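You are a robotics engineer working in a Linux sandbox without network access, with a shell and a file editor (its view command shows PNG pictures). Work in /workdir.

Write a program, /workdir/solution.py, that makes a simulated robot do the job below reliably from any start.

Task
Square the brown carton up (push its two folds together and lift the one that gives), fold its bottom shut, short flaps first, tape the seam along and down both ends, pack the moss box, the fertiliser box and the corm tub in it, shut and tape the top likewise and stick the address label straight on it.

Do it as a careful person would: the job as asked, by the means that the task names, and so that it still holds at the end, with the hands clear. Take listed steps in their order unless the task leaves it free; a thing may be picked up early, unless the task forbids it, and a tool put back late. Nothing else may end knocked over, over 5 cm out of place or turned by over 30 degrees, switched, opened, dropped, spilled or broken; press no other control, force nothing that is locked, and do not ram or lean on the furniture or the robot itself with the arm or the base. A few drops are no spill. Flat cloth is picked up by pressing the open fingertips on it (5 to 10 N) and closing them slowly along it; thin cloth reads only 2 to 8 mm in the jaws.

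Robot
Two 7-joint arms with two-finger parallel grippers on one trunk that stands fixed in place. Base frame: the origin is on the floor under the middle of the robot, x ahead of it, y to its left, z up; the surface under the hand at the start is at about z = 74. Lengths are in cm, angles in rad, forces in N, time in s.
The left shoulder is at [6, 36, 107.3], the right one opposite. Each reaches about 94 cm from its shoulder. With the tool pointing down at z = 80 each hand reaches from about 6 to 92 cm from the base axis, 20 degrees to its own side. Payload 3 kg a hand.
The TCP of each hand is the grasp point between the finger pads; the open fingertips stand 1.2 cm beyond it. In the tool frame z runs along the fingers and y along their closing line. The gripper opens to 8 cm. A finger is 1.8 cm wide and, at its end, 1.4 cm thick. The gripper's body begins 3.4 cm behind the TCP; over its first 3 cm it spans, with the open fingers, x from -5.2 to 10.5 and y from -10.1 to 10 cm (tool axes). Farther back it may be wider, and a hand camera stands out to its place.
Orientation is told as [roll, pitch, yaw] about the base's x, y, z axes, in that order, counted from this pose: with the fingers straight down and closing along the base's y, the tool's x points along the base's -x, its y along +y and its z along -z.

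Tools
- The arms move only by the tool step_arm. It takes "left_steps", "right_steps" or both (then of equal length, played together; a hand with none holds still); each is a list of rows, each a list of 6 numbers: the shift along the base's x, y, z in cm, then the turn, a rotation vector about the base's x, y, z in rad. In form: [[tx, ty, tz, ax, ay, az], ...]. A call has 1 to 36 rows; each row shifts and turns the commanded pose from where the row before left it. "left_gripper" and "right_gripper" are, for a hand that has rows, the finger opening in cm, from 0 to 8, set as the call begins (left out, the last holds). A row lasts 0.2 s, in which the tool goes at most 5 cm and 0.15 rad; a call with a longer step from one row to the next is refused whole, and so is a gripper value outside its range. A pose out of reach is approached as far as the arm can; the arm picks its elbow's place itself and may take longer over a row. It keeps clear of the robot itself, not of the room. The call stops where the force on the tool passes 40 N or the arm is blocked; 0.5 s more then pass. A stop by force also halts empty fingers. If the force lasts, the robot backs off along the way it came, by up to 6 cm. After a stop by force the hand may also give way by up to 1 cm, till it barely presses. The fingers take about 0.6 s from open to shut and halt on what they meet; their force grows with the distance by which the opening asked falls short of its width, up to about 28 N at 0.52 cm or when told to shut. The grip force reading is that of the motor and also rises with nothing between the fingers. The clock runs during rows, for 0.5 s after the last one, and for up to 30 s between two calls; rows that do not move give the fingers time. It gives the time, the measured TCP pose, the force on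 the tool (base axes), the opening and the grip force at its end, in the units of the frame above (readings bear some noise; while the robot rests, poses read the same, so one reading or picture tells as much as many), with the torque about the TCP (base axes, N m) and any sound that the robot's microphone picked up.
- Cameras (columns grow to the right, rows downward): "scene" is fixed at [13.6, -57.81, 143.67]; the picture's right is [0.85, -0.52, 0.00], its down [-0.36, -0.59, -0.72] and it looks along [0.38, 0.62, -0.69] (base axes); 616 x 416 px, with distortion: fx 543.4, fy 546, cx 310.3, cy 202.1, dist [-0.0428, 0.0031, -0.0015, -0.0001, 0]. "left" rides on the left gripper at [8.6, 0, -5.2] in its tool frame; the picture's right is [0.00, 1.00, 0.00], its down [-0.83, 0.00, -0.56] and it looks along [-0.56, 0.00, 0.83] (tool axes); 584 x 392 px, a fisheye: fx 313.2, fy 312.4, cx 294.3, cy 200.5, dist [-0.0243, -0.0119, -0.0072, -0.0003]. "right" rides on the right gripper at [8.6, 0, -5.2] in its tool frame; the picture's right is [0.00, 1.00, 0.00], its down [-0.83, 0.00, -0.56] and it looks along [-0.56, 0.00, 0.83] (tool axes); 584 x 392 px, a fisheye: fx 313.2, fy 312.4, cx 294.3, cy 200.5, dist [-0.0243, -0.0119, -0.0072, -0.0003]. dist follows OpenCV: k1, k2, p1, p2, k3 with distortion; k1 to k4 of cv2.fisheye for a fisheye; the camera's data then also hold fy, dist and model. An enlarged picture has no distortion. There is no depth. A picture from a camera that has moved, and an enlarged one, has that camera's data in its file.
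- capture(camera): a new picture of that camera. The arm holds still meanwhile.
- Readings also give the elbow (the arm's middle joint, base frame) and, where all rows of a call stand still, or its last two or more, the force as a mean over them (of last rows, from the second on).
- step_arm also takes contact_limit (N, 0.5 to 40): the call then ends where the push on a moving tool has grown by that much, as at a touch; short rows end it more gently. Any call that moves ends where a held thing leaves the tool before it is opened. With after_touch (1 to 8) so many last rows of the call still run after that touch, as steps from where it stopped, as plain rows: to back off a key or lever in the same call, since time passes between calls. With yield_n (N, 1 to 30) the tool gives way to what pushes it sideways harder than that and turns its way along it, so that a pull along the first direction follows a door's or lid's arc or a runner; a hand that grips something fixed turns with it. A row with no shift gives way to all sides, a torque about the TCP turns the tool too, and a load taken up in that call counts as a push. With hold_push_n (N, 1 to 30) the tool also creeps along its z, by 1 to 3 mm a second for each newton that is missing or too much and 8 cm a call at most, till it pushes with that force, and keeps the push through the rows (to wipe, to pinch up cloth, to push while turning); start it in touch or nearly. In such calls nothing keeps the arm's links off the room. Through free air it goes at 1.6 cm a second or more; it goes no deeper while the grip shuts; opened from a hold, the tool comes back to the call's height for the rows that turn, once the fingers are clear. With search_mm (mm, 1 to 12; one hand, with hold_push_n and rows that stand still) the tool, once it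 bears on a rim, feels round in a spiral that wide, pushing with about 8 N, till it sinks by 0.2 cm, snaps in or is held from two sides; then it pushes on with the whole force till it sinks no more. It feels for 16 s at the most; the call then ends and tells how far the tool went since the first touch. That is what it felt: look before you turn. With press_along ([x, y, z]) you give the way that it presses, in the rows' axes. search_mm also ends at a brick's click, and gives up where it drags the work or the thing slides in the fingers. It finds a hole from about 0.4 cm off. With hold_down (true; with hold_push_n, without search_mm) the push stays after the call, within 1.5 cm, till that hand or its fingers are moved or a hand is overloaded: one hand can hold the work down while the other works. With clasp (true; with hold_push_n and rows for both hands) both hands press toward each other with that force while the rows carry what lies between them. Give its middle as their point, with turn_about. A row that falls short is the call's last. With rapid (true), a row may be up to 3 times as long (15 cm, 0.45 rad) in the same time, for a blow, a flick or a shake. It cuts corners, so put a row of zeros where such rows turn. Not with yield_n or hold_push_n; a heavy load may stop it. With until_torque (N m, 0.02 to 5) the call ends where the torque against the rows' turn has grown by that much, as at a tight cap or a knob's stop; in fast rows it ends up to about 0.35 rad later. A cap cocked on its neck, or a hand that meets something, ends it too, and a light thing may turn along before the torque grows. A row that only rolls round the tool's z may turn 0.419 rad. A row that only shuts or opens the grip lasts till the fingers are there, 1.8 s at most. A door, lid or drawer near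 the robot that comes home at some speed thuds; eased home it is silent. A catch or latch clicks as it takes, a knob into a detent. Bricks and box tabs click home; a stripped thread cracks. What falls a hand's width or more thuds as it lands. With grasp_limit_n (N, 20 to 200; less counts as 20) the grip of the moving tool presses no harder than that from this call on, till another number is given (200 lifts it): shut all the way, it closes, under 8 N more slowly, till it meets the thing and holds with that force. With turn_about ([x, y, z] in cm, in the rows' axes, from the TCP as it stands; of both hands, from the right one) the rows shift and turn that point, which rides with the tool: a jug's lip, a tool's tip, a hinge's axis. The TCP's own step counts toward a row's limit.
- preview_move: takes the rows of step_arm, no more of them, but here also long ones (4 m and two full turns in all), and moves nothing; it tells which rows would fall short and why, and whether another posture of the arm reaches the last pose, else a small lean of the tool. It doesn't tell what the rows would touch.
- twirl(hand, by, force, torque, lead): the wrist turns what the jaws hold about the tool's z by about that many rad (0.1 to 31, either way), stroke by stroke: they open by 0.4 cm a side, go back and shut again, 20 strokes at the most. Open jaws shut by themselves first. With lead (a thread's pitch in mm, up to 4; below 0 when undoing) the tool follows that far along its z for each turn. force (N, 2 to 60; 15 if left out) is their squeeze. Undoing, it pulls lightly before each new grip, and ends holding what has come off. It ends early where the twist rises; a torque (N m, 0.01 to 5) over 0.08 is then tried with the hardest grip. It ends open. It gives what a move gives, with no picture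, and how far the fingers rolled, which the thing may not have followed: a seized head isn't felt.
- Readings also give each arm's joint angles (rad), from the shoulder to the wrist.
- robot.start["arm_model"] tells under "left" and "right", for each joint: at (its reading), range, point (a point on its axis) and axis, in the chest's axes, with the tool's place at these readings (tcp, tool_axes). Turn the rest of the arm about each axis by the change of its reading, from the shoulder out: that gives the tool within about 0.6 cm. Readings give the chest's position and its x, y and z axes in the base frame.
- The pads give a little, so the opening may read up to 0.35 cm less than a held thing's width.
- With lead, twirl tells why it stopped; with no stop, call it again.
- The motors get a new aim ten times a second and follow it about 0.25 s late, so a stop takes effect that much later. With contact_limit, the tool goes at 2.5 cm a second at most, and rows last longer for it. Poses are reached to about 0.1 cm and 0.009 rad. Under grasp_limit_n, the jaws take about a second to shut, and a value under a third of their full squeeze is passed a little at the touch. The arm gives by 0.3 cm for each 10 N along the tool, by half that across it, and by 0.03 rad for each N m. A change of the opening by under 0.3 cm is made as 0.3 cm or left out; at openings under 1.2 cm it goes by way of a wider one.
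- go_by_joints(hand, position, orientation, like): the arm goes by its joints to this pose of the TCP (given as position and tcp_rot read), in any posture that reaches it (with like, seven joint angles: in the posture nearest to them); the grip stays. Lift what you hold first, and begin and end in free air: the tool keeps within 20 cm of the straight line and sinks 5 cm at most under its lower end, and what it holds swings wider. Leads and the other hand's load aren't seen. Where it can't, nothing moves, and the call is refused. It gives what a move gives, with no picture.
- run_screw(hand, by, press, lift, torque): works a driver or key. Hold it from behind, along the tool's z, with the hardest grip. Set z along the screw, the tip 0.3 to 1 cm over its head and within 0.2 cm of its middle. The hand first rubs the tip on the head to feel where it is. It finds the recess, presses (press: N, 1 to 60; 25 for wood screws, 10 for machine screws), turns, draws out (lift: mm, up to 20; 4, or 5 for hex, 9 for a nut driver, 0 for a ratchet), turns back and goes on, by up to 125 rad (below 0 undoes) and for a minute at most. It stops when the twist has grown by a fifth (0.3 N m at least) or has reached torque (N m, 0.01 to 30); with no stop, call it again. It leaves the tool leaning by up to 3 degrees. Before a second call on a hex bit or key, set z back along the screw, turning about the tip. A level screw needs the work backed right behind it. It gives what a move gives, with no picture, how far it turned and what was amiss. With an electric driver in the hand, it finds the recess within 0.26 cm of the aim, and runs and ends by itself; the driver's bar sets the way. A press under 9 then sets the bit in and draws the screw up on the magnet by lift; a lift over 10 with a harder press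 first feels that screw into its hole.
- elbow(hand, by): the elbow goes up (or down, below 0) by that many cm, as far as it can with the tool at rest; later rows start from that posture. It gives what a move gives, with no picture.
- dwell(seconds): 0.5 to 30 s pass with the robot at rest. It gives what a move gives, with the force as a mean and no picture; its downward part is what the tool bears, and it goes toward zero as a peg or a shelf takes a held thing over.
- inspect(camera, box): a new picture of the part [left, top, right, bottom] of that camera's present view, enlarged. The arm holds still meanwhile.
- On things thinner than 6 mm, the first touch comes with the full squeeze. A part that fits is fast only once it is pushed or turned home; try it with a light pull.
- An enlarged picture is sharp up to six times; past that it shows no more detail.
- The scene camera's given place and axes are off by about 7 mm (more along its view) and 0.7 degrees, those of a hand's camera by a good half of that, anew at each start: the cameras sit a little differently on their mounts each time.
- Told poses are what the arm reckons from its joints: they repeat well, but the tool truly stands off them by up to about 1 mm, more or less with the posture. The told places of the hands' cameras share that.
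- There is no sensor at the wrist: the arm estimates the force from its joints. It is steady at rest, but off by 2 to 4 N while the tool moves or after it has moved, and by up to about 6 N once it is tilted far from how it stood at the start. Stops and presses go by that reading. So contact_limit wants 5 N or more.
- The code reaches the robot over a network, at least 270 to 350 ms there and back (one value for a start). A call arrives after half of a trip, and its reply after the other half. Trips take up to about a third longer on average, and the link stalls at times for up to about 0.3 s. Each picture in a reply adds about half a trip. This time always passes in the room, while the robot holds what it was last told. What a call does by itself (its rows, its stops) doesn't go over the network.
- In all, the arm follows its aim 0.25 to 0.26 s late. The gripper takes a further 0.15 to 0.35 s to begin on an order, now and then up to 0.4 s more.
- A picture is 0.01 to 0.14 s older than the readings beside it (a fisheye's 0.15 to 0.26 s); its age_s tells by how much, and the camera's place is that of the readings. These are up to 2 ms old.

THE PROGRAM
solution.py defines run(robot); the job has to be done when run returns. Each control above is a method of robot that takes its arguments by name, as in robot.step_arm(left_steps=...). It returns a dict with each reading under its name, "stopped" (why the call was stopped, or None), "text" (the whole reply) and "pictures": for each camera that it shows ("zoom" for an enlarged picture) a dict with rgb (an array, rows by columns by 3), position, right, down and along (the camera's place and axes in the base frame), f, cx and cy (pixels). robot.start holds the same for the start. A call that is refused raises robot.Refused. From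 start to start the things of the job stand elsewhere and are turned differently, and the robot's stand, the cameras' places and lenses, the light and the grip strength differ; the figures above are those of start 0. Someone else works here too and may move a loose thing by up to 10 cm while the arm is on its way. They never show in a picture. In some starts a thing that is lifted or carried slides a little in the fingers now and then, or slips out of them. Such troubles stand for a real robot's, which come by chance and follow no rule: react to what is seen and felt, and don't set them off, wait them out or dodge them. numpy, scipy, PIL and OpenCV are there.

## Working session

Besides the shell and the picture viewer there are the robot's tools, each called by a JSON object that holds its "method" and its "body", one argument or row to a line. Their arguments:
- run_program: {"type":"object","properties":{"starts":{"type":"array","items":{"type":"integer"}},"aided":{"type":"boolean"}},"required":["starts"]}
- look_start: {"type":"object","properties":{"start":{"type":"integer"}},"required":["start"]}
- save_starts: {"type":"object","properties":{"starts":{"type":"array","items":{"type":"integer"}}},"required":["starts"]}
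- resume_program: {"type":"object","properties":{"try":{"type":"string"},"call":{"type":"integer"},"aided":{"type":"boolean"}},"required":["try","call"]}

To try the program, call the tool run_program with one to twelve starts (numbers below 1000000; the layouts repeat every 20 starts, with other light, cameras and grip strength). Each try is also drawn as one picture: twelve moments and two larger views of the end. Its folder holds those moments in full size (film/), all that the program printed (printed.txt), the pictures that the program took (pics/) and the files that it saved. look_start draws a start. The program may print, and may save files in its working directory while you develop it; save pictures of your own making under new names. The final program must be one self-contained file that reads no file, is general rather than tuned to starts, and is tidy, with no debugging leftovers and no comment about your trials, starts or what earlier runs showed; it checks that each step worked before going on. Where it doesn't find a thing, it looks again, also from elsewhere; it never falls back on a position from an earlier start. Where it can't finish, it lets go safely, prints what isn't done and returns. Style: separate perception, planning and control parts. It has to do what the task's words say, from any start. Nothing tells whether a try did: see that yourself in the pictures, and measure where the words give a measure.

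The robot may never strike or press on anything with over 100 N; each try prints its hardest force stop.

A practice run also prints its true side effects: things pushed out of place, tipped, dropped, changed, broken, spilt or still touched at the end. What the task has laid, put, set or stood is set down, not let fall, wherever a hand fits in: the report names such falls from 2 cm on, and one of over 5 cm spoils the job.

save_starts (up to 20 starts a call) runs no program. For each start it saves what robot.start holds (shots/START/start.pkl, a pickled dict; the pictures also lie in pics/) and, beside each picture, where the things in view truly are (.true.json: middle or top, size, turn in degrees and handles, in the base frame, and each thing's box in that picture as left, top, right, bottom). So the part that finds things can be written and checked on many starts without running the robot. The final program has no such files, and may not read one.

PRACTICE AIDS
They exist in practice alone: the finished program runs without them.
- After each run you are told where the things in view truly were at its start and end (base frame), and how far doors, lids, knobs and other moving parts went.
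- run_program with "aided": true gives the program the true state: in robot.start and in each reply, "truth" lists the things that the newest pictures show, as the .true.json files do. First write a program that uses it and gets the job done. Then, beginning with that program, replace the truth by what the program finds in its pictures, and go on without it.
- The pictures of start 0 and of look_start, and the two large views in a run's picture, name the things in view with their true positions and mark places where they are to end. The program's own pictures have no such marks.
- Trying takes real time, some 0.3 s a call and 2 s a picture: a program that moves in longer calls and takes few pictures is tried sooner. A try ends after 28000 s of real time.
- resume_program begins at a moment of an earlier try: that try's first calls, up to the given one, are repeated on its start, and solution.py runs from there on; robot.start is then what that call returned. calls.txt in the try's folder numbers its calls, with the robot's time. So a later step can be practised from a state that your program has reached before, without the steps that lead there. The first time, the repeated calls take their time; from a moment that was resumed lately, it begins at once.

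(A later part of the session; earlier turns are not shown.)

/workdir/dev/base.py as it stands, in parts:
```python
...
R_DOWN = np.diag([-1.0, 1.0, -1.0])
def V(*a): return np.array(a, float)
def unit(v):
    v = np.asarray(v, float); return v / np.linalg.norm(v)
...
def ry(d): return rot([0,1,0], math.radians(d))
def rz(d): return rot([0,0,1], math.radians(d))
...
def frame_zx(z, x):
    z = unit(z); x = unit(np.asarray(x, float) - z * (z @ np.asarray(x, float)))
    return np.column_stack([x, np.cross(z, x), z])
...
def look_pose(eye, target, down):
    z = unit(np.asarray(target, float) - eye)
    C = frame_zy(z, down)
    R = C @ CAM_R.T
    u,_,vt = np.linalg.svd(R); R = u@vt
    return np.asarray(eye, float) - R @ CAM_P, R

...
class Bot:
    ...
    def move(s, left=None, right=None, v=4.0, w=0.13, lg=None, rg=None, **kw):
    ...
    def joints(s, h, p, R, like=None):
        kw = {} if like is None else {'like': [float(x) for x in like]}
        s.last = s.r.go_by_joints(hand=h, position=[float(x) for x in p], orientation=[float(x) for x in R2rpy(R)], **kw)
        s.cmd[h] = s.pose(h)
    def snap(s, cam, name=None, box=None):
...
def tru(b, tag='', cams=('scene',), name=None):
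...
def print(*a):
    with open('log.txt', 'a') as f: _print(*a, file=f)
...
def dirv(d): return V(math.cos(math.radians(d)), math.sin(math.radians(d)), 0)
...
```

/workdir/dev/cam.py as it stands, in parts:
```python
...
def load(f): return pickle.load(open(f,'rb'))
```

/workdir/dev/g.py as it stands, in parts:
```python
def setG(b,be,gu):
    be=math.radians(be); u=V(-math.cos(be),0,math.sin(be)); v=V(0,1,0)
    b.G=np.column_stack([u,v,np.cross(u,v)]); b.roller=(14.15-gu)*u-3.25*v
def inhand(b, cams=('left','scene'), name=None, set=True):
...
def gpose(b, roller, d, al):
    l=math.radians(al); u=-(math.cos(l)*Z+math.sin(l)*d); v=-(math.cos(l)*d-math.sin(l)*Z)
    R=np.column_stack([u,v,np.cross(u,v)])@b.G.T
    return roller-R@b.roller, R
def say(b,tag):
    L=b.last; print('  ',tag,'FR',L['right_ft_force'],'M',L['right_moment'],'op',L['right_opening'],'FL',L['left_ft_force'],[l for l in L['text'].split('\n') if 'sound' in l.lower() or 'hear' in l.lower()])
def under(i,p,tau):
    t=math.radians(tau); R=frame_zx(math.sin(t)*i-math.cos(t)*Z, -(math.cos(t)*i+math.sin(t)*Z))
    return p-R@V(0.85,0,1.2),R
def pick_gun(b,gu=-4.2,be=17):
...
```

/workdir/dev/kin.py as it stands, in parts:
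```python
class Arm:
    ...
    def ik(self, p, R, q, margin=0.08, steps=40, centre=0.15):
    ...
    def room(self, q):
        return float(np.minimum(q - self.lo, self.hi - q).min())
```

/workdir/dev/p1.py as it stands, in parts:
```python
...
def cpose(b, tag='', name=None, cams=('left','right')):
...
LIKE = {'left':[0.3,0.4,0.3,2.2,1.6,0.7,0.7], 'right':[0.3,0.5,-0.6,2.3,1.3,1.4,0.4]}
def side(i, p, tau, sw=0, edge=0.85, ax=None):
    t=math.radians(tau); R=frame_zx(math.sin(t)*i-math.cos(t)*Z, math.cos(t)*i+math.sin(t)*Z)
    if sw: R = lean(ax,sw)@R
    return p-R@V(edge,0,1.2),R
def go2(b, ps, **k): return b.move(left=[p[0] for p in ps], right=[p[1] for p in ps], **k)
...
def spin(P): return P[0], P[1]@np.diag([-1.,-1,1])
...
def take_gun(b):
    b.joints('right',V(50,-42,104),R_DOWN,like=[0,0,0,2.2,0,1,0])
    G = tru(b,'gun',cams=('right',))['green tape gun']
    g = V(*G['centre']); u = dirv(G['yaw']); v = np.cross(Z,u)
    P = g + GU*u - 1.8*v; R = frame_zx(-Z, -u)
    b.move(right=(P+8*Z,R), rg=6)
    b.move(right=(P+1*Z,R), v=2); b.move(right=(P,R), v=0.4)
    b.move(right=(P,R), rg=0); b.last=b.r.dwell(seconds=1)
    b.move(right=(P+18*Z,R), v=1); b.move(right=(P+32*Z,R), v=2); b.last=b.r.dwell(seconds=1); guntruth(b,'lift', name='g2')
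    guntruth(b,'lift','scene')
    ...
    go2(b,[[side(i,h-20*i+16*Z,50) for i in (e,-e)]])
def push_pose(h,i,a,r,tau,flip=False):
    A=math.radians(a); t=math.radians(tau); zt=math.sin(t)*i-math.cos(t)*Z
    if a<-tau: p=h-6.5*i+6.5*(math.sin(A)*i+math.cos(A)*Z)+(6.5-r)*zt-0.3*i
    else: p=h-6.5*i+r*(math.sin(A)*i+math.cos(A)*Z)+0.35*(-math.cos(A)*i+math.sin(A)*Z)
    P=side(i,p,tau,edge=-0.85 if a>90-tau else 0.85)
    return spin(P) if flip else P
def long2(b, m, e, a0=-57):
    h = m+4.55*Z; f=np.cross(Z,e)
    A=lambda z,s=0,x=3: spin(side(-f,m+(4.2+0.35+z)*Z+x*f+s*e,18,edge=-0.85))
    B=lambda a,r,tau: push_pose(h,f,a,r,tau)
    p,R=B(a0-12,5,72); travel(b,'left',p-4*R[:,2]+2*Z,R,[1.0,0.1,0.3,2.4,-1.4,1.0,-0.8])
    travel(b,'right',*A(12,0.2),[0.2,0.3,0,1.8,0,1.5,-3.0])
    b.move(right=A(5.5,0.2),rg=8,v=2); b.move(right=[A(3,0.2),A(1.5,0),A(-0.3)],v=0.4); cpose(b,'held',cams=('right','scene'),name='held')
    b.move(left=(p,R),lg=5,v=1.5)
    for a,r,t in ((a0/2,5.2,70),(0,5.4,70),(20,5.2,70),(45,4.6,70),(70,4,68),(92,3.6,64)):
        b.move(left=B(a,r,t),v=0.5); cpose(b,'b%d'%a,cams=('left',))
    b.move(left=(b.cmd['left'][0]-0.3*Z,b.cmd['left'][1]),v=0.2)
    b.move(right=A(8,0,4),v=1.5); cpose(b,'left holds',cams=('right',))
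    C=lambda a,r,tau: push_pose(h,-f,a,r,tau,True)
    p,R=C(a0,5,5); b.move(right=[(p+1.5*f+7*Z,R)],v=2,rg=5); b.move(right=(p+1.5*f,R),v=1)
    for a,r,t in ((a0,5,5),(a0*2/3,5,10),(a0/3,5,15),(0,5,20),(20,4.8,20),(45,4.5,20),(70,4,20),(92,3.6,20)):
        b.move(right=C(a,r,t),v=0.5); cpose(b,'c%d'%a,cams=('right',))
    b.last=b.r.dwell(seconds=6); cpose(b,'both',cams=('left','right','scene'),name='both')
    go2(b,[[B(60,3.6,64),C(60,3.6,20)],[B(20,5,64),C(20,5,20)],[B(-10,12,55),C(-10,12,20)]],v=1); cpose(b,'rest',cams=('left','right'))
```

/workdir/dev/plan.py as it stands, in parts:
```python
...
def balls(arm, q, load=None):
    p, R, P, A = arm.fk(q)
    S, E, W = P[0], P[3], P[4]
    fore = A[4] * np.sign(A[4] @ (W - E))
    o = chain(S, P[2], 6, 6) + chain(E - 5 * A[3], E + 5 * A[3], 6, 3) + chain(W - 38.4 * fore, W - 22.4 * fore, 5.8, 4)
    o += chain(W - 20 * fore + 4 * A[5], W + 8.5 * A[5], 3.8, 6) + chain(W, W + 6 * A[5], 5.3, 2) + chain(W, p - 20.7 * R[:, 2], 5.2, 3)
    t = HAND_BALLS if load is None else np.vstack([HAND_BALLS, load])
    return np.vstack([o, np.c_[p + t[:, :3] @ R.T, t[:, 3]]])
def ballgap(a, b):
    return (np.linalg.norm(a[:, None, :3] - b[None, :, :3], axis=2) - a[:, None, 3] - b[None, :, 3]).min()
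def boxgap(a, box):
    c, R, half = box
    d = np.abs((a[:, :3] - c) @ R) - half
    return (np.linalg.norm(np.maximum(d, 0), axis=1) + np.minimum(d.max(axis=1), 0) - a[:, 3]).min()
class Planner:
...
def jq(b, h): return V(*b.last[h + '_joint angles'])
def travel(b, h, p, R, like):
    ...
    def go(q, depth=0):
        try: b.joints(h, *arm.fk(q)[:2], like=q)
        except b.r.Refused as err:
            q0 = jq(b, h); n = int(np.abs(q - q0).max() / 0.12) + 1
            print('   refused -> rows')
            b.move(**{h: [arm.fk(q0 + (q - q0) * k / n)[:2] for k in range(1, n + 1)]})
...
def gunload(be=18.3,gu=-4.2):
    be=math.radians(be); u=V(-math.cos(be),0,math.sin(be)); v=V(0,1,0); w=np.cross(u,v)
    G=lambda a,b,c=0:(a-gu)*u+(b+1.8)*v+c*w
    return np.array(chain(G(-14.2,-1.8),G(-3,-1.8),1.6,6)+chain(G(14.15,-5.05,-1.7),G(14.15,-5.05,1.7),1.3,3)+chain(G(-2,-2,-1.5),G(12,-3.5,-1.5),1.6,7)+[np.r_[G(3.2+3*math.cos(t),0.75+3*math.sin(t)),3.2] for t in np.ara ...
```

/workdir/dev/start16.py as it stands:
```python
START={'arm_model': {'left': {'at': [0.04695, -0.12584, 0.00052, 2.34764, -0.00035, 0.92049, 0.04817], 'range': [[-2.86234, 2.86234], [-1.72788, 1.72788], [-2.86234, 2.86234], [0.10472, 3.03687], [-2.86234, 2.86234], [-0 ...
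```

```bash
cd /workdir
for r in 036 038 039 040 041; do echo "== $r"; sed -n '/^def main/,$p' runs/${r}_start16/solution.py; done; sed -E 's/(BBF|FBF|LBF|RBF|BW|LW|RW|[A-Z]TF)=[-0-9.]+ //g' runs/040_start16/log.txt | grep -v '^   m' | cut -c1-170 | head -60
```

```text
== 036
def main(b, robot):
    m=V(51.75,-19,85.1); d=dirv(-84); top=m+4.8*Z; f=np.cross(Z,d)
    inhand(b,('right',)); b.pl=Planner(START); b.pl.boxes['c']=(m+2*Z,np.column_stack([d,f,Z]),V(11,7,9))
    b.pl.boxes['g']=(V(55,15,78),np.eye(3),V(20,15,4))
    P=lambda s,z,al=31: gpose(b,top+s*d+z*Z,d,al)
    i=rz(25)@f
    L=lambda z,s=5.5,o=0: under(i,top+s*d+z*Z-o*f,52)
    travel(b,'left',*L(12,-14,14),[-0.64,-1.1,1.54,2.2,0.3,0.9,1.3]); b.show()
    b.pl.load['right']=gunload(); b.pl.boxes['l']=(V(88,-20,87),np.eye(3),V(8,60,13))
    travel(b,'right',*P(-14,7),[-0.1,0.7,0.5,1.2,0.4,2.4,0.2]); b.show(); inhand(b,('right',),name='w')
    b.snap('scene','s1'); b.snap('left','l1')
    b.move(left=[L(6,-4,6),L(6)],v=2,lg=8); b.snap('left','l2')
    b.move(left=[L(1)],v=0.6); b.move(left=[L(-0.5)],v=0.2); say(b,'hold'); cpose(b,'hold',cams=('left','scene'),name='h')
    b.move(right=[P(-14,-3)],v=2); b.show(); inhand(b,('right',)); b.snap('scene','s2'); b.snap('left','l3')
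== 038
def main(b, robot):
    m=V(50.33,-19.05,85.1); d=dirv(-83); top=m+4.8*Z; f=np.cross(Z,d)
    inhand(b,('right',))
    P=lambda s,z,al=21: gpose(b,top+s*d+z*Z,d,al)
    i=rz(25)@f
    def defl():
        p,R=b.pose('right'); c=b.cmd['right']; e=p+R@b.roller-(c[0]+c[1]@b.roller); print('      arm defl %.2f %.2f'%(e@d,e[2]))
    p,R=b.cmd['left']; b.move(left=(p-0.4*Z,R),v=0.2)
    b.move(right=[P(-12.5,-3.2)],v=1); say(b,'air'); defl()
    for pen in (0,0.4,0.8,1.2):
        b.move(right=[P(-11.58+pen,-3.2),P(-11.58+pen,-2.8)],v=0.3); say(b,'pen%g'%pen); defl(); tru(b,'',cams=('scene',))
        if 'heard: rip' in b.last['text']: break
        b.move(right=[P(-11.58+pen,-3.2)],v=0.4); say(b,'   back')
        if 'heard: rip' in b.last['text']: break
    for z in (-2,-1,0):
        b.move(right=[P(-11.58+pen,z)],v=0.3); say(b,'up'); defl()
    cpose(b,'c',cams=('right','scene'))
== 039
def main(b, robot):
    m=V(50.3,-19.25,85.1); d=dirv(-82.5); top=m+4.8*Z; f=np.cross(Z,d)
    setG(b,18.2,-4.17)
    P=lambda s,z,al=21: gpose(b,top+s*d+z*Z,d,al)
    i=rz(25)@f
    for s,z in ((-10.7,0.5),(-10.5,0.95),(-9.8,0.95),(-8.5,0.9),(-7,0.9),(-5.5,0.9)):
        b.move(right=[P(s,z)],v=0.3); say(b,'s%g'%s)
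    p,R=b.cmd['left']
    b.move(left=[(p+3*Z,R)],v=0.6); cpose(b,'c',cams=('left','scene')); say(b,'rel')
    b.move(left=[(p+3*Z-6*f,R),(p+6*Z-14*f-14*d,R)],v=2); b.snap('left','l1'); b.show()
    b.pl=Planner(START); b.pl.boxes['c']=(m,np.column_stack([d,f,Z]),V(11,7,6)); b.pl.load['right']=gunload()
    travel(b,'left',*look_pose(top-26*d-9*f+8*Z,top-8*d,-Z),[0.3,0.4,0.3,2.2,1.6,0.7,0.7]); b.snap('left','l2');b.snap('left','l3',[190,100,390,300]); cpose(b,'c',cams=('left',))
== 040
def main(b, robot):
    m=V(50.3,-19.22,85.1); d=dirv(-82.2); top=m+4.8*Z; f=np.cross(Z,d)
    setG(b,18.2,-4.17)
    P=lambda s,z,al=21: gpose(b,top+s*d+z*Z,d,al)
    b.move(right=[P(-5.5,0.95),P(6,0.95)],v=0.6); say(b,'top')
    L=lambda z,s=-7.5: side(d,top+s*d+z*Z,48,edge=-0.85)
    b.move(left=[L(5,-14),L(2)],v=2,lg=7); b.move(left=[L(-0.7)],v=0.3); say(b,'hold'); b.snap('left','l1')
    for s,z,al in ((8,1.0,35),(9.5,1.05,50),(10.3,1.05,60),(11.0,0.7,66),(11.3,0,70),(11.2,-1,70),(11.15,-2.5,70),(11.15,-4.5,70)):
        b.move(right=[P(s,z,al)],v=0.3,w=0.04); say(b,'s%g %g'%(s,z))
    inhand(b,('left',),set=False); b.show(); b.snap('left','l2'); b.snap('scene','s2')
    for al in (55,45,38,30,22):
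        b.move(right=[P(11.45,-4.5,al)],v=0.5,w=0.04); say(b,'al%g'%al)
    b.snap('scene','s3')
== 041
def main(b, robot):
    m=V(50.3,-19.22,85.1); d=dirv(-82.2); top=m+4.8*Z; f=np.cross(Z,d)
    setG(b,18.6,-4.17)
    P=lambda s,z,al=21: gpose(b,top+s*d+z*Z,d,al)
    b.move(right=[P(13,-4.5,25),P(16,-3,25)],v=0.6); say(b,'off')
    L=lambda z,s=-7.5: side(d,top+s*d+z*Z,48,edge=-0.85)
    b.move(left=[L(2),L(10,-16)],v=1.5)
    b.pl=Planner(START); b.pl.boxes['c']=(m,np.column_stack([d,f,Z]),V(11,7,5)); b.pl.load['right']=gunload()
    b.pl.boxes['l']=(V(88,-20,87),np.eye(3),V(8,60,13)); b.pl.boxes['n']=(V(58,-70,83),np.eye(3),V(20,13,10))
    g=V(51.8,-42.9,76.9); u=dirv(2); v=np.cross(Z,u); t=math.radians(18.6)
    p = g -4.17*u - 1.8*v; R = frame_zx(math.sin(t)*u-math.cos(t)*Z, -u)
    travel(b,'right',p+18*Z,R,[-0.34, -0.48, 0.12, 2.7, 0.22, 0.64, -0.42]); inhand(b,('right',))
    b.move(right=(p+1.5*Z,R),v=2); say(b,'above')
    b.move(right=(p-0.05*Z,R),v=0.2); say(b,'down')
    b.move(right=[(p-0.05*Z,R)]*4,rg=4.5); b.move(right=(p+14*Z,R),v=2); guntruth(b,'put')
    travel(b,'right',*look_pose(top+28*d+5*Z,top+10*d-3*Z,-Z),LIKE['right']); b.snap('right','r1')
    b.pl.load['right']=None
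    m,e,t=cpose(b,'m')
    for h,i in (('left',e),('right',-e)):
        p = m-20*i; p[2]=104
        travel(b,h,*side(i,p,55),LIKE[h])
    b.show()
   top FR [1.7, 0.3, 11.5] M [0.46, 0.11, -0.06] op 2.22 FL [0.6, 0.0, -0.8] ['heard: rip, rip, rip, rip']
   hold FR [1.4, -2.4, 12.0] M [0.46, 0.06, -0.27] op 2.22 FL [1.5, -0.6, 14.7] []
   s8 1 FR [1.1, -1.7, 5.3] M [0.15, 0.11, -0.28] op 2.26 FL [1.3, -0.3, 14.2] ['heard: rip']
   s9.5 1.05 FR [1.4, -2.1, 2.4] M [-0.1, 0.1, -0.06] op 2.23 FL [1.1, -1.0, 13.8] ['heard: rip']
   s10.3 1.05 FR [2.5, -2.8, 2.6] M [-0.15, 0.11, -0.11] op 2.23 FL [0.9, -1.0, 14.4] []
   s11 0.7 FR [1.9, -4.3, 0.9] M [-0.6, -0.12, -0.03] op 2.21 FL [0.6, -1.0, 14.6] []
   s11.3 0 FR [1.5, -3.5, -1.1] M [-0.69, -0.08, -0.16] op 2.21 FL [0.5, -0.9, 15.0] ['heard: rip']
   s11.2 -1 FR [2.5, -5.9, -1.7] M [-0.81, 0.06, -0.16] op 2.21 FL [0.6, -1.0, 14.4] []
   s11.15 -2.5 FR [2.5, -6.6, -2.5] M [-0.9, 0.24, -0.29] op 2.21 FL [0.6, -1.0, 15.0] []
   s11.15 -4.5 FR [3.7, -7.6, -0.8] M [-1.03, -0.04, -0.32] op 2.21 FL [0.5, -1.0, 14.6] ['heard: rip']
   beta 19.0 len 4.16 vy 1.61 97.0 90 []
 t=309.4 
    l [49.24, -11.5, 91.3] [-0.005, 0.847, 1.705] F [0.5, -1.0, 14.6] op 7.0 0.0 q [0.13, 0.51, 0.77, 2.07, 1.53, 0.18, 0.94]
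    r [54.16, -46.21, 94.42] [1.454, 0.356, 1.368] F [3.7, -7.6, -0.8] op 2.21 23.3 q [-0.5, 1.09, 0.51, 1.04, -0.22, 2.56, -0.96]
   al55 FR [1.0, -4.3, -2.7] M [-0.53, 0.12, -0.4] op 2.21 FL [0.8, -1.7, 13.4] []
   al45 FR [1.2, -3.5, -5.4] M [-0.4, 0.32, -0.31] op 2.21 FL [1.0, -1.5, 14.2] []
   al38 FR [1.7, -4.3, -2.7] M [-0.44, 0.01, -0.38] op 2.21 FL [1.0, -1.5, 14.8] []
   al30 FR [1.8, -5.8, -2.5] M [-0.75, 0.1, -0.37] op 2.21 FL [0.9, -1.3, 15.3] ['heard: snap']
   al22 FR [1.4, -9.2, 2.2] M [-1.0, -0.03, -0.26] op 2.23 FL [0.9, -0.5, 14.1] []
```

```bash
cd /workdir; cat >> dev/g.py <<'E'
def boxes16(b,m,e):
    b.pl=Planner(START); B=b.pl.boxes; f=np.cross(Z,e)
    B['c']=(m+2*Z,np.column_stack([e,f,Z]),V(10.5,7,7))
    B['l']=(V(80.7,-12.3,87.3),rz(-2)@ry(37),V(0.5,21,16.3))
    B['post']=(V(61.7,-59.5,83.2),np.eye(3),V(1.5,1.5,9.2)); B['pots']=(V(47,-60,79),np.eye(3),V(8,4,5)); B['feeder']=(V(67.2,18.3,77.7),np.eye(3),V(6.5,6.5,3.8))
def clear_now(b,h='right'):
    a=balls(b.pl.arm[h],jq(b,h),b.pl.load[h]); o='left'
    return ' '.join('%s%.1f'%(k,boxgap(a,x)) for k,x in b.pl.boxes.items() if k!='c')+' z%.1f'%(a[12:,2]-a[12:,3]).min()+' arms%.1f'%ballgap(a,balls(b.pl.arm[o],jq(b,o)))
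def tape(b,m,d):
    top=m+4.8*Z; f=np.cross(Z,d)
    P=lambda s,z,al=21: gpose(b,top+s*d+z*Z,d,al)
    i=rz(35)@f
    L=lambda z,s=5.0,o=0: under(i,top+s*d+z*Z-o*f,52)
    travel(b,'left',*L(12,-14,14),[-0.64,-1.1,1.54,2.2,0.3,0.9,1.3])
    b.pl.load['right']=gunload()
    travel(b,'right',*P(-14,7),[-0.1,0.7,0.5,1.2,0.4,2.4,0.2]); inhand(b,('right',),name='w'); print(clear_now(b))
    b.move(left=[L(7,-4,6),L(7)],v=2,lg=8)
    b.move(left=[L(1)],v=0.6); b.move(left=[L(-0.9)],v=0.2); say(b,'hold'); m2,d2,_=cpose(b,'hold',cams=('left','right','scene'),name='h')
    top=m2+4.8*Z; d=unit(d2*V(1,1,0)); f=np.cross(Z,d)
    b.move(right=[P(-14,-3.6)],v=2); b.move(right=[P(-12.3,-3.6)],v=1); print(clear_now(b))
    b.move(right=[P(-10.38,-3.6)],v=0.3); say(b,'wall')
    b.move(right=[P(-10.38,0)],v=0.3); say(b,'up')
    b.move(right=[P(-10.7,0.5),P(-10.5,0.95),P(-9.8,0.95),P(-5.5,0.95)],v=0.3); say(b,'corner'); print(clear_now(b))
    p,R=b.cmd['left']
    b.move(left=[(p+3*Z,R)],v=0.6); cpose(b,'c',cams=('left','scene'))
    b.move(left=[(p+3*Z-6*f,R),(p+6*Z-14*f-14*d,R)],v=2)
    b.pl.boxes['c']=(top-4.8*Z,np.column_stack([d,f,Z]),V(10.5,7,6))
    L=lambda z,s=-7.5: side(d,top+s*d+z*Z,48,edge=-0.85)
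    travel(b,'left',*L(8,-22),[0.3,0.4,0.3,2.2,1.6,0.7,0.7]); b.snap('left','l2')
    b.move(right=[P(6,0.95)],v=0.6); say(b,'top')
    b.move(left=[L(5,-14),L(2)],v=2,lg=7); b.move(left=[L(-0.7)],v=0.3); say(b,'hold'); print(clear_now(b))
    for s,z,al in ((8,1.0,35),(9.5,1.05,50),(10.3,1.05,60),(11.0,0.7,66),(11.3,0,70),(11.2,-1,70),(11.15,-2.5,70),(11.15,-5.2,70)):
        b.move(right=[P(s,z,al)],v=0.3,w=0.04); say(b,'s%g %g'%(s,z))
    print(clear_now(b)); b.snap('scene','s2')
    for al in (55,45,38,33,29,25):
        b.move(right=[P(11.45,-5.2,al)],v=0.5,w=0.04); say(b,'al%g'%al)
        if 'snap' in b.last['text']: break
    b.move(right=[P(13,-5.2,al),P(16,-3,25),P(17,5,25)],v=0.6); say(b,'off')
    b.move(left=[L(2),L(10,-16)],v=1.5)
def put_gun(b):
    g=V(51.8,-42.9,76.9); u=dirv(2); v=np.cross(Z,u); t=math.radians(18.6)
    p = g -4.17*u - 1.8*v; R = frame_zx(math.sin(t)*u-math.cos(t)*Z, -u)
    travel(b,'right',p+18*Z,R,[-0.34, -0.48, 0.12, 2.7, 0.22, 0.64, -0.42]); inhand(b,('right',))
    b.move(right=(p+1.5*Z,R),v=2); b.move(right=(p-0.05*Z,R),v=0.2)
    b.move(right=[(p-0.05*Z,R)]*4,rg=4.5); b.move(right=(p+14*Z,R),v=2); b.pl.load['right']=None
E
cat > dev/r2.py <<'E'
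def run(robot):
    try: main(Bot(robot), robot)
    except Abort: pass
def main(b, robot):
    m=V(49.85,-18.15,78.7); e=dirv(-95)
    boxes16(b,m,e)
    p,R=b.cmd['left']; q,Q=b.cmd['right']; b.move(left=(p+V(-3,15,8),R),right=(q+V(-3,-15,8),Q))
    pick_gun(b)
    tape(b,m,e)
    put_gun(b)
    travel(b,'right',*look_pose(m+28*e+10*Z,m+10*e+1*Z,-Z),LIKE['right']); b.snap('right','r1');b.snap('left','l1')
    cpose(b,'end')
E
./mkr
```

```text
(no output)
```

{"method": "resume_program", "body": {
  "try": "051_start16",
  "call": 382,
  "aided": true
}}

```text
start 16: the program ran to its end; ended at 755 s after 25 calls; force stops 1, the hardest at 40 N; side effects: carton back top is still touched; carton front top is still touched; cp gun is still touched; picture: runs/052_start16/film.png
truly, at the start (base frame, cm): brown carton middle [46.3, -8.7, 74.2], turned -107.0 degrees; moss box middle [50.7, 20.8, 76.0], turned -178.0 degrees; brown carton inside top [42.5, -7.5, 80.8], turned -107.0 degrees; fertiliser box middle [50.4, 8.2, 75.5], turned 41.0 degrees; corm tub middle [40.1, 19.6, 76.6], turned 119.0 degrees; address label middle [63.3, 18.0, 81.5], turned -85.0 degrees; brown carton back top flap middle [50.1, -23.4, 75.0], turned to 0.0 degrees (shut 90.0, open 0.0); brown carton right top flap middle [48.7, -26.6, 74.4], turned to -0.0 degrees (shut 90.0, open 0.0); brown carton back wall middle [42.6, -21.1, 75.0], turned to 178.0 degrees (shut 90.0, open 0.0); label feeder middle [67.2, 18.3, 77.7], turned -85.0 degrees; brown carton front top flap middle [53.9, -11.0, 74.2], turned to 0.0 degrees (shut 90.0, open 0.0); brown carton right wall middle [41.5, -24.5, 74.4], turned to 2.0 degrees (shut 90.0, open 0.0); brown carton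 left top flap middle [54.5, -7.5, 74.8], turned to 0.0 degrees (shut 90.0, open 0.0); green tape gun middle [51.8, -42.9, 76.9], turned 2.0 degrees; brown carton left wall middle [47.3, -5.3, 74.8], turned to 2.0 degrees (shut 90.0, open 0.0); brown carton back bottom flap middle [35.0, -18.8, 75.0], turned to 0.0 degrees (shut 90.0, open 0.0)
truly, at the end (base frame, cm): brown carton middle [57.8, -18.5, 78.7], turned -90.0 degrees; moss box middle [51.1, -22.5, 76.7], turned 176.0 degrees; fertiliser box middle [51.1, -22.6, 80.2], turned -90.0 degrees; corm tub middle [50.3, -14.4, 77.3], turned -149.0 degrees; brown carton right top flap middle [51.1, -25.5, 83.0], turned to 88.4 degrees (shut 90.0, open 0.0); brown carton back top flap middle [47.3, -18.7, 85.0], turned to 59.6 degrees (shut 90.0, open 0.0); green tape gun middle [50.9, -4.6, 105.5], turned 91.0 degrees; brown carton front top flap middle [54.6, -18.5, 84.1], turned to 75.7 degrees (shut 90.0, open 0.0); brown carton right wall middle [51.1, -28.8, 78.7], turned to 89.1 degrees (shut 90.0, open 0.0); brown carton back wall middle [44.4, -18.7, 78.7], turned to 90.9 degrees (shut 90.0, open 0.0); brown carton left top flap middle [51.2, -11.7, 83.0], turned to 88.8 degrees (shut 90.0, open 0.0); carton leaflet middle [80.7, -12.3, 87.3], turned -92.0 degrees; label feeder middle [67.2, 18.3, 77.7], turned -85.0 degrees
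truly, parts that move: brown carton back top flap turns from 90 (shut) to 0 (open) degrees: 0 at the start, -56.6 to 90 on the way, 59.6 at the end; brown carton right top flap turns from 90 (shut) to 0 (open) degrees: -0 at the start, -0 to 91.9 on the way, 88.4 at the end; brown carton back wall turns from 90 (shut) to 0 (open) degrees: 178 at the start, 90.9 to 178 on the way, 90.9 at the end; brown carton front top flap turns from 90 (shut) to 0 (open) degrees: 0 at the start, -57.8 to 83.4 on the way, 75.7 at the end; brown carton right wall turns from 90 (shut) to 0 (open) degrees: 2 at the start, 2 to 89.1 on the way, 89.1 at the end; brown carton left top flap turns from 90 (shut) to 0 (open) degrees: 0 at the start, 0 to 92 on the way, 88.8 at the end; brown carton left wall turns from 90 (shut) to 0 (open) degrees: 2 at the start, 2 to 89.1 on the way, 89.1 at the end; brown carton back bottom flap turns from 90 (shut) to 0 (open) degrees: 0 at the start, 0 to 90 on the way, 90 at the end
```

```bash
cd /workdir; ./lg | grep -v '^   m' | sed -E 's/(BBF|FBF|LBF|RBF|BW|LW|RW)=[0-9.]+ //g' | cut -c1-180; rm -f /tmp/a.png; ./pv 3 0.7 h l2 s2 r1 l1; tail -3 $(./last)/calls.txt | cut -c1-200
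```

```text
## gun C[56.5, -18.6, 78.7] y-95.0 t90 BTF=48.6 FTF=41 LTF=86.4 RTF=87  FL [-0.6, -2.5, -1.3] FR [0.9, -0.7, 0.1]
   at FR [0.8, -0.7, 0.5] M [0.12, -0.19, 0.02] op 4.49 FL [-0.1, -2.1, -0.8] []
   grip FR [-0.2, -0.4, 0.2] M [0.2, -0.23, 0.06] op 2.21 FL [-0.1, -2.2, -0.8] []
   up FR [0.7, 0.1, -5.2] M [-0.08, 0.09, -0.13] op 2.21 FL [-0.1, -2.9, -0.3] []
   beta 15.7 len 4.22 vy 1.71 2.0 1 []
   refused -> rows
   travel left 2 2 dq 0.36 [-0.5, -1.2, 1.6, 2.4, 0.4, 0.8, 1.4]
   travel right 3 2 dq 0.0 [-0.0, 0.7, 0.5, 1.3, 0.5, 2.2, 0.4]
   beta 16.7 len 4.17 vy 1.72 91.0 92 []
l18.4 post40.9 pots39.0 feeder19.0 z89.2 arms7.6
stopped: stopped in row 8 (left hand): the force on the tool passed its limit at 40 N (the readings are from after the stop); the
 t=752.6 STOP
    l [48.95, -23.59, 86.56] [0.037, -0.914, 0.485] F [-2.5, -0.9, 6.4] op 8.0 0.0 q [-1.34, -1.31, 2.07, 1.33, 0.14, 1.02, 1.64]
    r [50.72, -7.7, 108.77] [0.971, 1.116, 0.831] F [2.0, -2.3, -1.7] op 2.19 22.8 q [-0.01, 0.7, 0.46, 1.31, 0.54, 2.24, 0.43]
## stop C[57.8, -18.5, 78.7] y-90.0 t90 BTF=59.6 FTF=75.7 LTF=88.8 RTF=88.4  FL [-2.5, -0.9, 6.4] FR [2.0, -2.3, -1.7]
404 753.1 s capture
405 753.6 s capture
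406 754.2 s captureTraceback (most recent call last):
  File "/workdir/dev/tile.py", line 14, in <module>
    cv2.imwrite(out,np.vstack([np.hstack(T[i:i+cols]) for i in range(0,len(T),cols)]))
                    ~~~~~~~~~^^^^^^^^^^^^^^^^^^^^^^^^^^^^^^^^^^^^^^^^^^^^^^^^^^^^^^^^
    return _nx.concatenate(arrs, 0, dtype=dtype, casting=casting)
           ~~~~~~~~~~~~~~~^^^^^^^^^^^^^^^^^^^^^^^^^^^^^^^^^^^^^^^
ValueError: need at least one array to concatenate
```

```bash
cd /workdir
python3 - <<'E'
s=open('dev/p1.py').read()
a=s.index("def push_pose"); b=s.index("def long2")
s=s[:a]+'''def push_pose(h,i,a,r,tau,flip=False,shift=0,half=6.5):
    A=math.radians(a); t=math.radians(tau); zt=math.sin(t)*i-math.cos(t)*Z; xt=math.cos(t)*i+math.sin(t)*Z
    along=math.sin(A)*i+math.cos(A)*Z; n=-math.cos(A)*i+math.sin(A)*Z
    p=h-half*i+shift*np.cross(Z,i)+0.35*n
    if a<-tau: p=p+6.5*along+(6.5-r)*zt-0.85*xt
    else: p=p+(r-0.85*(xt@along)*(xt@n<0)*max(0,-(xt@n)))*along+0.85*abs(xt@n)*n
    P=side(i,p,tau,edge=0)
    return spin(P) if flip else P
'''+s[b:]
s=s.replace("((a0/2,5.2,70),(0,5.4,70),(20,5.2,70),(45,4.6,70),(70,4,68),(92,3.6,64))","((a0/2,5,70),(0,5,70),(20,4.8,70),(45,4.5,70),(70,4.3,68),(94,4.2,64))")
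s=s.replace("C=lambda a,r,tau: push_pose(h,-f,a,r,tau,True)","C=lambda a,r,tau: push_pose(h,-f,a,r,tau,True,-3)")
s=s.replace("(20,4.8,20),(45,4.5,20),(70,4,20),(92,3.6,20))","(20,4.8,20),(45,4.5,20),(70,4.2,20),(90,4,20),(97,4,20))")
a=s.index("    go2(b,[[B(60,3.6,50)") if "    go2(b,[[B(60,3.6,50)" in s else s.index("    go2(b,[[B(60,3.6,64)")
s=s[:a]+"    b.move(left=[B(60,4.2,64),B(20,5,64),B(-10,12,55)],v=1); cpose(b,'rest',cams=('left','right'))\n"
open('dev/p1.py','w').write(s)
s=open('dev/g.py').read()
a=s.index("    travel(b,'left',*L(12,-14,14)"); c=s.index("    top=m2+4.8*Z")
s=s[:a]+'''    travel(b,'left',*L(12,-4,14),[-0.64,-1.1,1.54,2.2,0.3,0.9,1.3])
    b.move(left=[L(6,5,3)],v=2,lg=8)
    b.move(left=[L(4,5,1.5),L(2,5,0.3),L(1)],v=0.6); b.move(left=[L(-0.9)],v=0.2); say(b,'hold'); m2,d2,_=cpose(b,'hold',cams=('left','right','scene'),name='h')
    p,R=b.cmd['right']; b.move(right=[(p+3*Z,R),(p+16*Z+3*f,R)],v=1.5); b.pl.boxes['c']=(top-4.8*Z,np.column_stack([d,f,Z]),V(10.5,7,5))
    pick_gun(b); b.pl.load['right']=gunload()
    travel(b,'right',*P(-15,7),[-0.1,0.7,0.5,1.2,0.4,2.4,0.2]); inhand(b,('right',),name='w'); print(clear_now(b))
'''+s[c:]
s=s.replace("b.joints('right',V(50,-42,104),R_DOWN,like=[0,0,0,2.2,0,1,0])\n    G = tru(b,'gun',cams=('right',))['green tape gun']\n    g = V(*G['centre']); u = dirv(G['yaw']); v = np.cross(Z,u); t=","travel(b,'right',V(50,-45,104),R_DOWN,[0,0,0,2.2,0,1,0])\n    G = tru(b,'gun',cams=('right',))['green tape gun']\n    g = V(*G['centre']); u = dirv(G['yaw']); v = np.cross(Z,u); t=")
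open('dev/g.py','w').write(s)
s=open('dev/plan.py').read()
s=s.replace("print('   refused -> rows')","print('   refused -> rows',str(err)[:150],np.round(q,1).tolist())")
open('dev/plan.py','w').write(s)
E
cat > dev/r2.py <<'E'
def run(robot):
    try: main(Bot(robot), robot)
    except Abort: pass
def main(b, robot):
    m,e,t=cpose(b,'short',cams=('scene','left','right'))
    boxes16(b,m,e); b.pl.boxes['c']=(m+1.5*Z,np.column_stack([e,np.cross(Z,e),Z]),V(10.5,12,6))
    long2(b,m,e)
    m,e,t=cpose(b,'long',cams=('scene','left','right'))
    boxes16(b,m,e)
    tape(b,m,e)
    put_gun(b)
    travel(b,'right',*look_pose(m+28*e+10*Z,m+10*e+1*Z,-Z),LIKE['right']); b.snap('right','r1');b.snap('left','l1')
    cpose(b,'end')
E
./mkr
```

```text
(no output)
```

{"method": "resume_program", "body": {
  "try": "050_start16",
  "call": 328,
  "aided": true
}}

```text
start 16: the program ran to its end; ended at 744 s after 78 calls; force stops 1, the hardest at 44 N; side effects: carton back top is still touched; carton front top is still touched; picture: runs/053_start16/film.png
truly, at the start (base frame, cm): brown carton middle [46.3, -8.7, 74.2], turned -107.0 degrees; moss box middle [50.7, 20.8, 76.0], turned -178.0 degrees; brown carton inside top [42.5, -7.5, 80.8], turned -107.0 degrees; fertiliser box middle [50.4, 8.2, 75.5], turned 41.0 degrees; corm tub middle [40.1, 19.6, 76.6], turned 119.0 degrees; address label middle [63.3, 18.0, 81.5], turned -85.0 degrees; brown carton back top flap middle [50.1, -23.4, 75.0], turned to 0.0 degrees (shut 90.0, open 0.0); brown carton right top flap middle [48.7, -26.6, 74.4], turned to -0.0 degrees (shut 90.0, open 0.0); brown carton back wall middle [42.6, -21.1, 75.0], turned to 178.0 degrees (shut 90.0, open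 0.0); label feeder middle [67.2, 18.3, 77.7], turned -85.0 degrees; brown carton front top flap middle [53.9, -11.0, 74.2], turned to 0.0 degrees (shut 90.0, open 0.0); brown carton right wall middle [41.5, -24.5, 74.4], turned to 2.0 degrees (shut 90.0, open 0.0); brown carton left top flap middle [54.5, -7.5, 74.8], turned to 0.0 degrees (shut 90.0, open 0.0); green tape gun middle [51.8, -42.9, 76.9], turned 2.0 degrees; brown carton left wall middle [47.3, -5.3, 74.8], turned to 2.0 degrees (shut 90.0, open 0.0); brown carton back bottom flap middle [35.0, -18.8, 75.0], turned to 0.0 degrees (shut 90.0, open 0.0)
truly, at the end (base frame, cm): brown carton middle [56.9, -19.4, 78.7], turned -94.0 degrees; moss box middle [49.9, -22.9, 76.7], turned 172.0 degrees; fertiliser box middle [49.9, -23.1, 80.2], turned -94.0 degrees; corm tub middle [49.7, -14.7, 77.3], turned -152.0 degrees; brown carton right top flap middle [49.7, -25.8, 82.9], turned to 89.5 degrees (shut 90.0, open 0.0); brown carton back top flap middle [46.8, -18.8, 83.4], turned to 88.1 degrees (shut 90.0, open 0.0); brown carton front top flap middle [53.6, -19.1, 83.4], turned to 88.8 degrees (shut 90.0, open 0.0); brown carton right wall middle [49.5, -29.1, 78.7], turned to 89.1 degrees (shut 90.0, open 0.0); brown carton back wall middle [43.5, -18.6, 78.7], turned to 90.9 degrees (shut 90.0, open 0.0); brown carton right bottom flap middle [49.7, -25.8, 74.5], turned to 89.7 degrees (shut 90.0, open 0.0); green tape gun middle [51.9, -43.1, 76.9], turned 2.0 degrees; seedling pot middle [44.5, -59.5, 78.0], turned 170.0 degrees; seedling pot middle [53.0, -59.5, 78.0], turned -170.0 degrees; square post middle [61.7, -59.5, 83.2], turned -90.0 degrees; square post middle [68.3, -59.5, 83.2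], turned -90.0 degrees; post holder middle [65.0, -59.5, 75.4], turned -90.0 degrees
truly, parts that move: brown carton back top flap turns from 90 (shut) to 0 (open) degrees: 0 at the start, -56.6 to 90.4 on the way, 88.1 at the end; brown carton right top flap turns from 90 (shut) to 0 (open) degrees: -0 at the start, -0 to 90.7 on the way, 89.5 at the end; brown carton back wall turns from 90 (shut) to 0 (open) degrees: 178 at the start, 90.9 to 178 on the way, 90.9 at the end; brown carton front top flap turns from 90 (shut) to 0 (open) degrees: 0 at the start, -57.8 to 90.4 on the way, 88.8 at the end; brown carton right wall turns from 90 (shut) to 0 (open) degrees: 2 at the start, 2 to 89.1 on the way, 89.1 at the end; brown carton left top flap turns from 90 (shut) to 0 (open) degrees: 0 at the start, 0 to 91 on the way, 89.6 at the end; brown carton left wall turns from 90 (shut) to 0 (open) degrees: 2 at the start, 2 to 89.1 on the way, 89.1 at the end; brown carton back bottom flap turns from 90 (shut) to 0 (open) degrees: 0 at the start, 0 to 90 on the way, 90 at the end
```

```bash
cd /workdir; ./lg | grep -v '^   m' | sed -E 's/(BBF|FBF|LBF|RBF|BW|LW|RW)=[0-9.]+ //g' | cut -c1-180; rm -f /tmp/a.png; ./pv 3 0.7 h l2 s2 r1 l1; tail -3 $(./last)/calls.txt | cut -c1-200
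```

```text
## short C[57.0, -18.6, 78.7] y-95.0 t90 BTF=-56.6 FTF=-57.8 LTF=66.8 RTF=58.3  FL [-0.7, -0.4, -1.7] FR [1.6, -0.6, 0.0]
   travel left 4 3 dq 0.01 [1.1, 0.5, 0.3, 2.1, -1.8, 1.3, -0.5]
   travel right 2 1 dq 0.03 [0.3, 0.1, 0.0, 2.1, 0.1, 1.2, -2.8]
## held C[57.1, -19.5, 78.7] y-96.0 t90 BTF=-56.5 FTF=-57.8 LTF=90.6 RTF=90.3  FL [-1.0, 0.5, -1.6] FR [1.4, 1.1, 4.3]
## b-28 C[57.1, -19.5, 78.7] y-96.0 t90 BTF=-30.8 FTF=-57.8 LTF=91 RTF=90.7  FL [-1.7, -1.6, -1.0] FR [2.6, -0.5, 4.0]
## b0 C[57.4, -19.5, 78.7] y-95.0 t89 BTF=-6.6 FTF=-56.8 LTF=90.9 RTF=90.6  FL [-3.3, -2.1, -1.6] FR [2.6, -1.6, 4.9]
## b20 C[57.4, -19.5, 78.7] y-95.0 t90 BTF=14.4 FTF=-57.1 LTF=90.6 RTF=90.4  FL [-3.0, -2.1, 0.3] FR [0.8, -1.5, 5.8]
## b45 C[57.4, -19.5, 78.7] y-95.0 t90 BTF=36 FTF=-57.3 LTF=90.5 RTF=90.2  FL [-4.6, -2.9, 3.0] FR [1.4, -1.3, 5.1]
## b70 C[57.4, -19.5, 78.7] y-95.0 t90 BTF=59.6 FTF=-57.3 LTF=90.4 RTF=90.2  FL [-4.6, -2.0, 6.8] FR [1.3, -1.2, 5.1]
## b94 C[57.4, -19.5, 78.7] y-95.0 t90 BTF=86.1 FTF=-57.4 LTF=90.4 RTF=90.2  FL [-1.8, -2.6, 5.9] FR [1.2, -1.7, 5.3]
## left holds C[57.4, -19.5, 78.7] y-95.0 t90 BTF=90 FTF=-56.9 LTF=89.7 RTF=89.6  FL [-0.2, -2.2, 7.1] FR [0.4, -2.5, -0.4]
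## c-57 C[57.2, -19.5, 78.7] y-95.0 t90 BTF=90 FTF=-54.4 LTF=89.7 RTF=89.7  FL [0.0, -1.3, 7.7] FR [6.9, -0.5, 4.0]
## c-38 C[57.1, -19.5, 78.7] y-94.0 t90 BTF=90 FTF=-35.5 LTF=89.7 RTF=89.7  FL [0.1, -1.3, 7.4] FR [3.0, -2.8, -1.0]
## c-19 C[57.1, -19.5, 78.7] y-94.0 t90 BTF=90 FTF=-18.1 LTF=89.7 RTF=89.7  FL [0.1, -1.2, 8.1] FR [3.5, -1.5, 0.1]
## c0 C[57.1, -19.5, 78.7] y-94.0 t90 BTF=90 FTF=1.4 LTF=89.7 RTF=89.7  FL [0.2, -1.8, 7.8] FR [4.0, -2.7, 1.0]
## c20 C[57.1, -19.5, 78.7] y-94.0 t90 BTF=90 FTF=21.2 LTF=89.7 RTF=89.7  FL [0.2, -1.8, 7.6] FR [3.7, -2.2, 0.6]
## c45 C[56.9, -19.4, 78.8] y-94.0 t90 BTF=90.2 FTF=44.5 LTF=89.8 RTF=89.8  FL [0.4, -1.5, 7.2] FR [5.4, -1.4, 2.7]
## c70 C[56.9, -19.4, 78.8] y-94.0 t90 BTF=90.2 FTF=66.6 LTF=89.8 RTF=89.8  FL [0.3, -1.6, 7.6] FR [5.0, -1.5, 4.8]
## c90 C[56.9, -19.4, 78.7] y-94.0 t90 BTF=90.2 FTF=82.7 LTF=89.8 RTF=89.8  FL [0.3, -1.5, 7.4] FR [1.7, -2.7, 9.0]
## c97 C[56.9, -19.4, 78.7] y-94.0 t90 BTF=90.2 FTF=90.1 LTF=89.8 RTF=89.8  FL [0.4, -1.5, 7.5] FR [2.4, -0.8, 9.6]
## both C[56.9, -19.4, 78.7] y-94.0 t90 BTF=90.2 FTF=90.2 LTF=89.8 RTF=89.8  FL [0.3, -1.5, 7.3] FR [2.6, -0.7, 9.2]
## rest C[56.9, -19.4, 78.7] y-94.0 t90 BTF=50.1 FTF=90 LTF=89.6 RTF=89.6  FL [0.2, -2.5, -2.2] FR [2.1, -0.9, 9.8]
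## long C[56.9, -19.4, 78.7] y-94.0 t90 BTF=50.1 FTF=90 LTF=89.6 RTF=89.6  FL [0.2, -2.5, -2.2] FR [2.1, -0.9, 9.8]
   refused -> rows it found no way there; nothing moved [-0.7, -1.3, 1.7, 2.0, 0.4, 1.0, 1.4]
   travel left 4 3 dq 0.36 [-0.7, -1.3, 1.7, 2.0, 0.4, 1.0, 1.4]
   hold FR [3.0, -0.9, 7.9] M [0.09, -0.13, -0.01] op 4.99 FL [-1.3, 0.1, 18.2] []
## hold C[56.9, -19.4, 78.7] y-94.0 t90 BTF=90.4 FTF=90.4 LTF=90 RTF=90 [light module {'name': 'light module', 'centre': [39.6, -65.2, 74.9], 'size': [2.6, 2.6, 1.8], 'yaw': 90.0, 
   travel right 2 1 dq 0.03 [-0.1, -0.3, -0.1, 2.4, -0.0, 1.0, -0.2]
## gun C[56.9, -19.4, 78.7] y-94.0 t90 BTF=90.4 FTF=90.4 LTF=90 RTF=90  FL [-1.8, -0.7, 18.3] FR [1.4, -0.5, -0.4]
stopped: stopped in row 5 (right hand): the force on the tool passed its limit at 44 N (the readings are from after the stop) (ha
 t=742.0 STOP
    l [49.56, -24.36, 84.98] [0.014, -0.934, 0.519] F [-1.6, -0.7, 6.1] op 8.0 0.2 q [-1.38, -1.36, 2.09, 1.24, 0.13, 1.04, 1.69]
    r [48.68, -44.84, 89.26] [0.007, -0.234, 0.022] F [1.8, -1.1, 1.2] op 4.49 0.0 q [1.22, -0.44, -1.62, 2.67, -0.99, 0.39, 0.44]
## stop C[56.9, -19.4, 78.7] y-94.0 t90 BTF=88.1 FTF=88.8 RTF=89.5  FL [-1.6, -0.7, 6.1] FR [1.8, -1.1, 1.2]
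403 742.4 s capture
404 742.9 s capture
405 743.5 s capture
```

```bash
cd /workdir
cat > /tmp/c5.py <<'E'
import sys; sys.path.insert(0,'/workdir/dev')
for f in ('base','kin','plan','start16','p1','g'): exec(open(f'/workdir/dev/{f}.py').read())
print=_print
pl=Planner(START)
class B: pass
b=B(); setG(b,18,-4.2); GL=gunload()
def gap(ql,qr):
    a=balls(pl.arm['left'],V(*ql)); c=balls(pl.arm['right'],V(*qr),GL)
    return ballgap(a,c)
for m in (V(50,-18,78.7),V(42,-12,78.7),V(42,-27,85.1),V(50,-25,85.1),V(47,-8,78.7)):
  d=-Y;f=X;top=m+4.8*Z; q=[-0.1,0.7,0.5,1.2,0.4,2.4,0.2]; QR=[]
  for s,z in ((-15,7),(-13,-3.6),(-10.4,-3.6),(-10.5,1),(-5.5,1)):
    q,ok=pl.arm['right'].ik(*gpose(b,top+s*d+z*Z,d,21),q,centre=0.05); QR.append(q)
  print(m,np.round(q,1),ok)
  for az in (35,50,65,90):
    o=[]
    for tau in (10,25,40,52):
        s=min(5,9.3-5.35*math.cos(math.radians(az))-0.85) if az<60 else 6.5
        ql,ok=pl.arm['left'].ik(*under(rz(az)@f,top+s*d,tau),[1.7,1.3,-1.1,1.5,0.6,1.1,1.7],centre=0.05)
        o.append('%s %4.1f r%.2f'%('ok' if ok else 'NO',min(gap(ql,q) for q in QR),pl.arm['left'].room(ql)))
    print('  az',az,o)
E
python3 /tmp/c5.py
```

```text
[ 50.  -18.   78.7] [-0.1  0.7  0.4  1.5  0.3  2.2  0.2] True
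  az 35 ['ok -2.2 r0.73', 'ok  1.7 r0.60', 'ok  3.5 r0.45', 'ok  3.8 r0.32']
  az 50 ['ok -1.4 r0.56', 'ok  1.1 r0.44', 'ok  5.1 r0.30', 'ok  5.8 r0.19']
  az 65 ['ok -1.8 r0.33', 'ok -0.2 r0.18', 'NO  4.9 r0.15', 'NO  5.0 r0.13']
  az 90 ['NO -2.4 r0.08', 'NO -2.0 r0.08', 'NO  2.1 r0.12', 'NO  1.0 r0.16']
[ 42.  -12.   78.7] [-0.   0.5  0.5  1.8  0.4  2.   0.2] True
  az 35 ['ok -2.2 r0.80', 'ok  1.7 r0.66', 'ok  3.5 r0.54', 'ok  3.8 r0.40']
  az 50 ['ok -1.4 r0.62', 'ok  1.8 r0.50', 'ok  5.3 r0.39', 'ok  5.8 r0.30']
  az 65 ['ok -0.9 r0.43', 'ok  1.4 r0.31', 'ok  5.9 r0.22', 'ok  8.0 r0.15']
  az 90 ['ok -1.1 r0.09', 'NO -0.0 r0.08', 'NO  3.8 r0.08', 'NO  3.4 r0.08']
[ 42.  -27.   85.1] [-0.3  0.3  0.4  1.9  0.3  2.3 -0. ] True
  az 35 ['ok -3.2 r0.62', 'ok  0.5 r0.51', 'ok  3.5 r0.39', 'ok  3.8 r0.28']
  az 50 ['ok -3.3 r0.38', 'ok -2.2 r0.15', 'NO  3.0 r0.20', 'NO  2.1 r0.18']
  az 65 ['NO -4.7 r0.08', 'NO  0.8 r0.17', 'NO  3.2 r0.14', 'NO  1.5 r0.12']
  az 90 ['NO -5.4 r0.08', 'NO -2.2 r0.18', 'NO  4.1 r0.15', 'NO  1.8 r0.13']
[ 50.  -25.   85.1] [-0.2  0.6  0.4  1.5  0.3  2.4  0.1] True
  az 35 ['ok -2.8 r0.58', 'ok  1.0 r0.49', 'ok  3.5 r0.37', 'ok  3.8 r0.25']
  az 50 ['ok -3.4 r0.37', 'NO  0.6 r0.29', 'NO  2.7 r0.24', 'NO  2.3 r0.22']
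  az 65 ['NO -2.2 r0.18', 'NO  1.9 r0.16', 'NO  3.0 r0.14', 'NO  1.4 r0.12']
  az 90 ['NO -2.2 r0.09', 'NO -1.8 r0.08', 'NO  1.1 r0.16', 'NO -0.3 r0.14']
[47.  -8.  78.7] [0.  0.7 0.4 1.5 0.5 2.1 0.3] True
  az 35 ['ok -2.2 r0.88', 'ok  1.7 r0.73', 'ok  3.5 r0.59', 'ok  3.8 r0.43']
  az 50 ['ok -1.4 r0.69', 'ok  2.6 r0.56', 'ok  5.3 r0.45', 'ok  5.8 r0.34']
  az 65 ['ok -0.2 r0.50', 'ok  2.2 r0.38', 'ok  6.1 r0.29', 'ok  8.0 r0.22']
  az 90 ['ok -0.6 r0.18', 'ok  0.7 r0.08', 'NO  3.5 r0.08', 'NO  4.0 r0.08']
```

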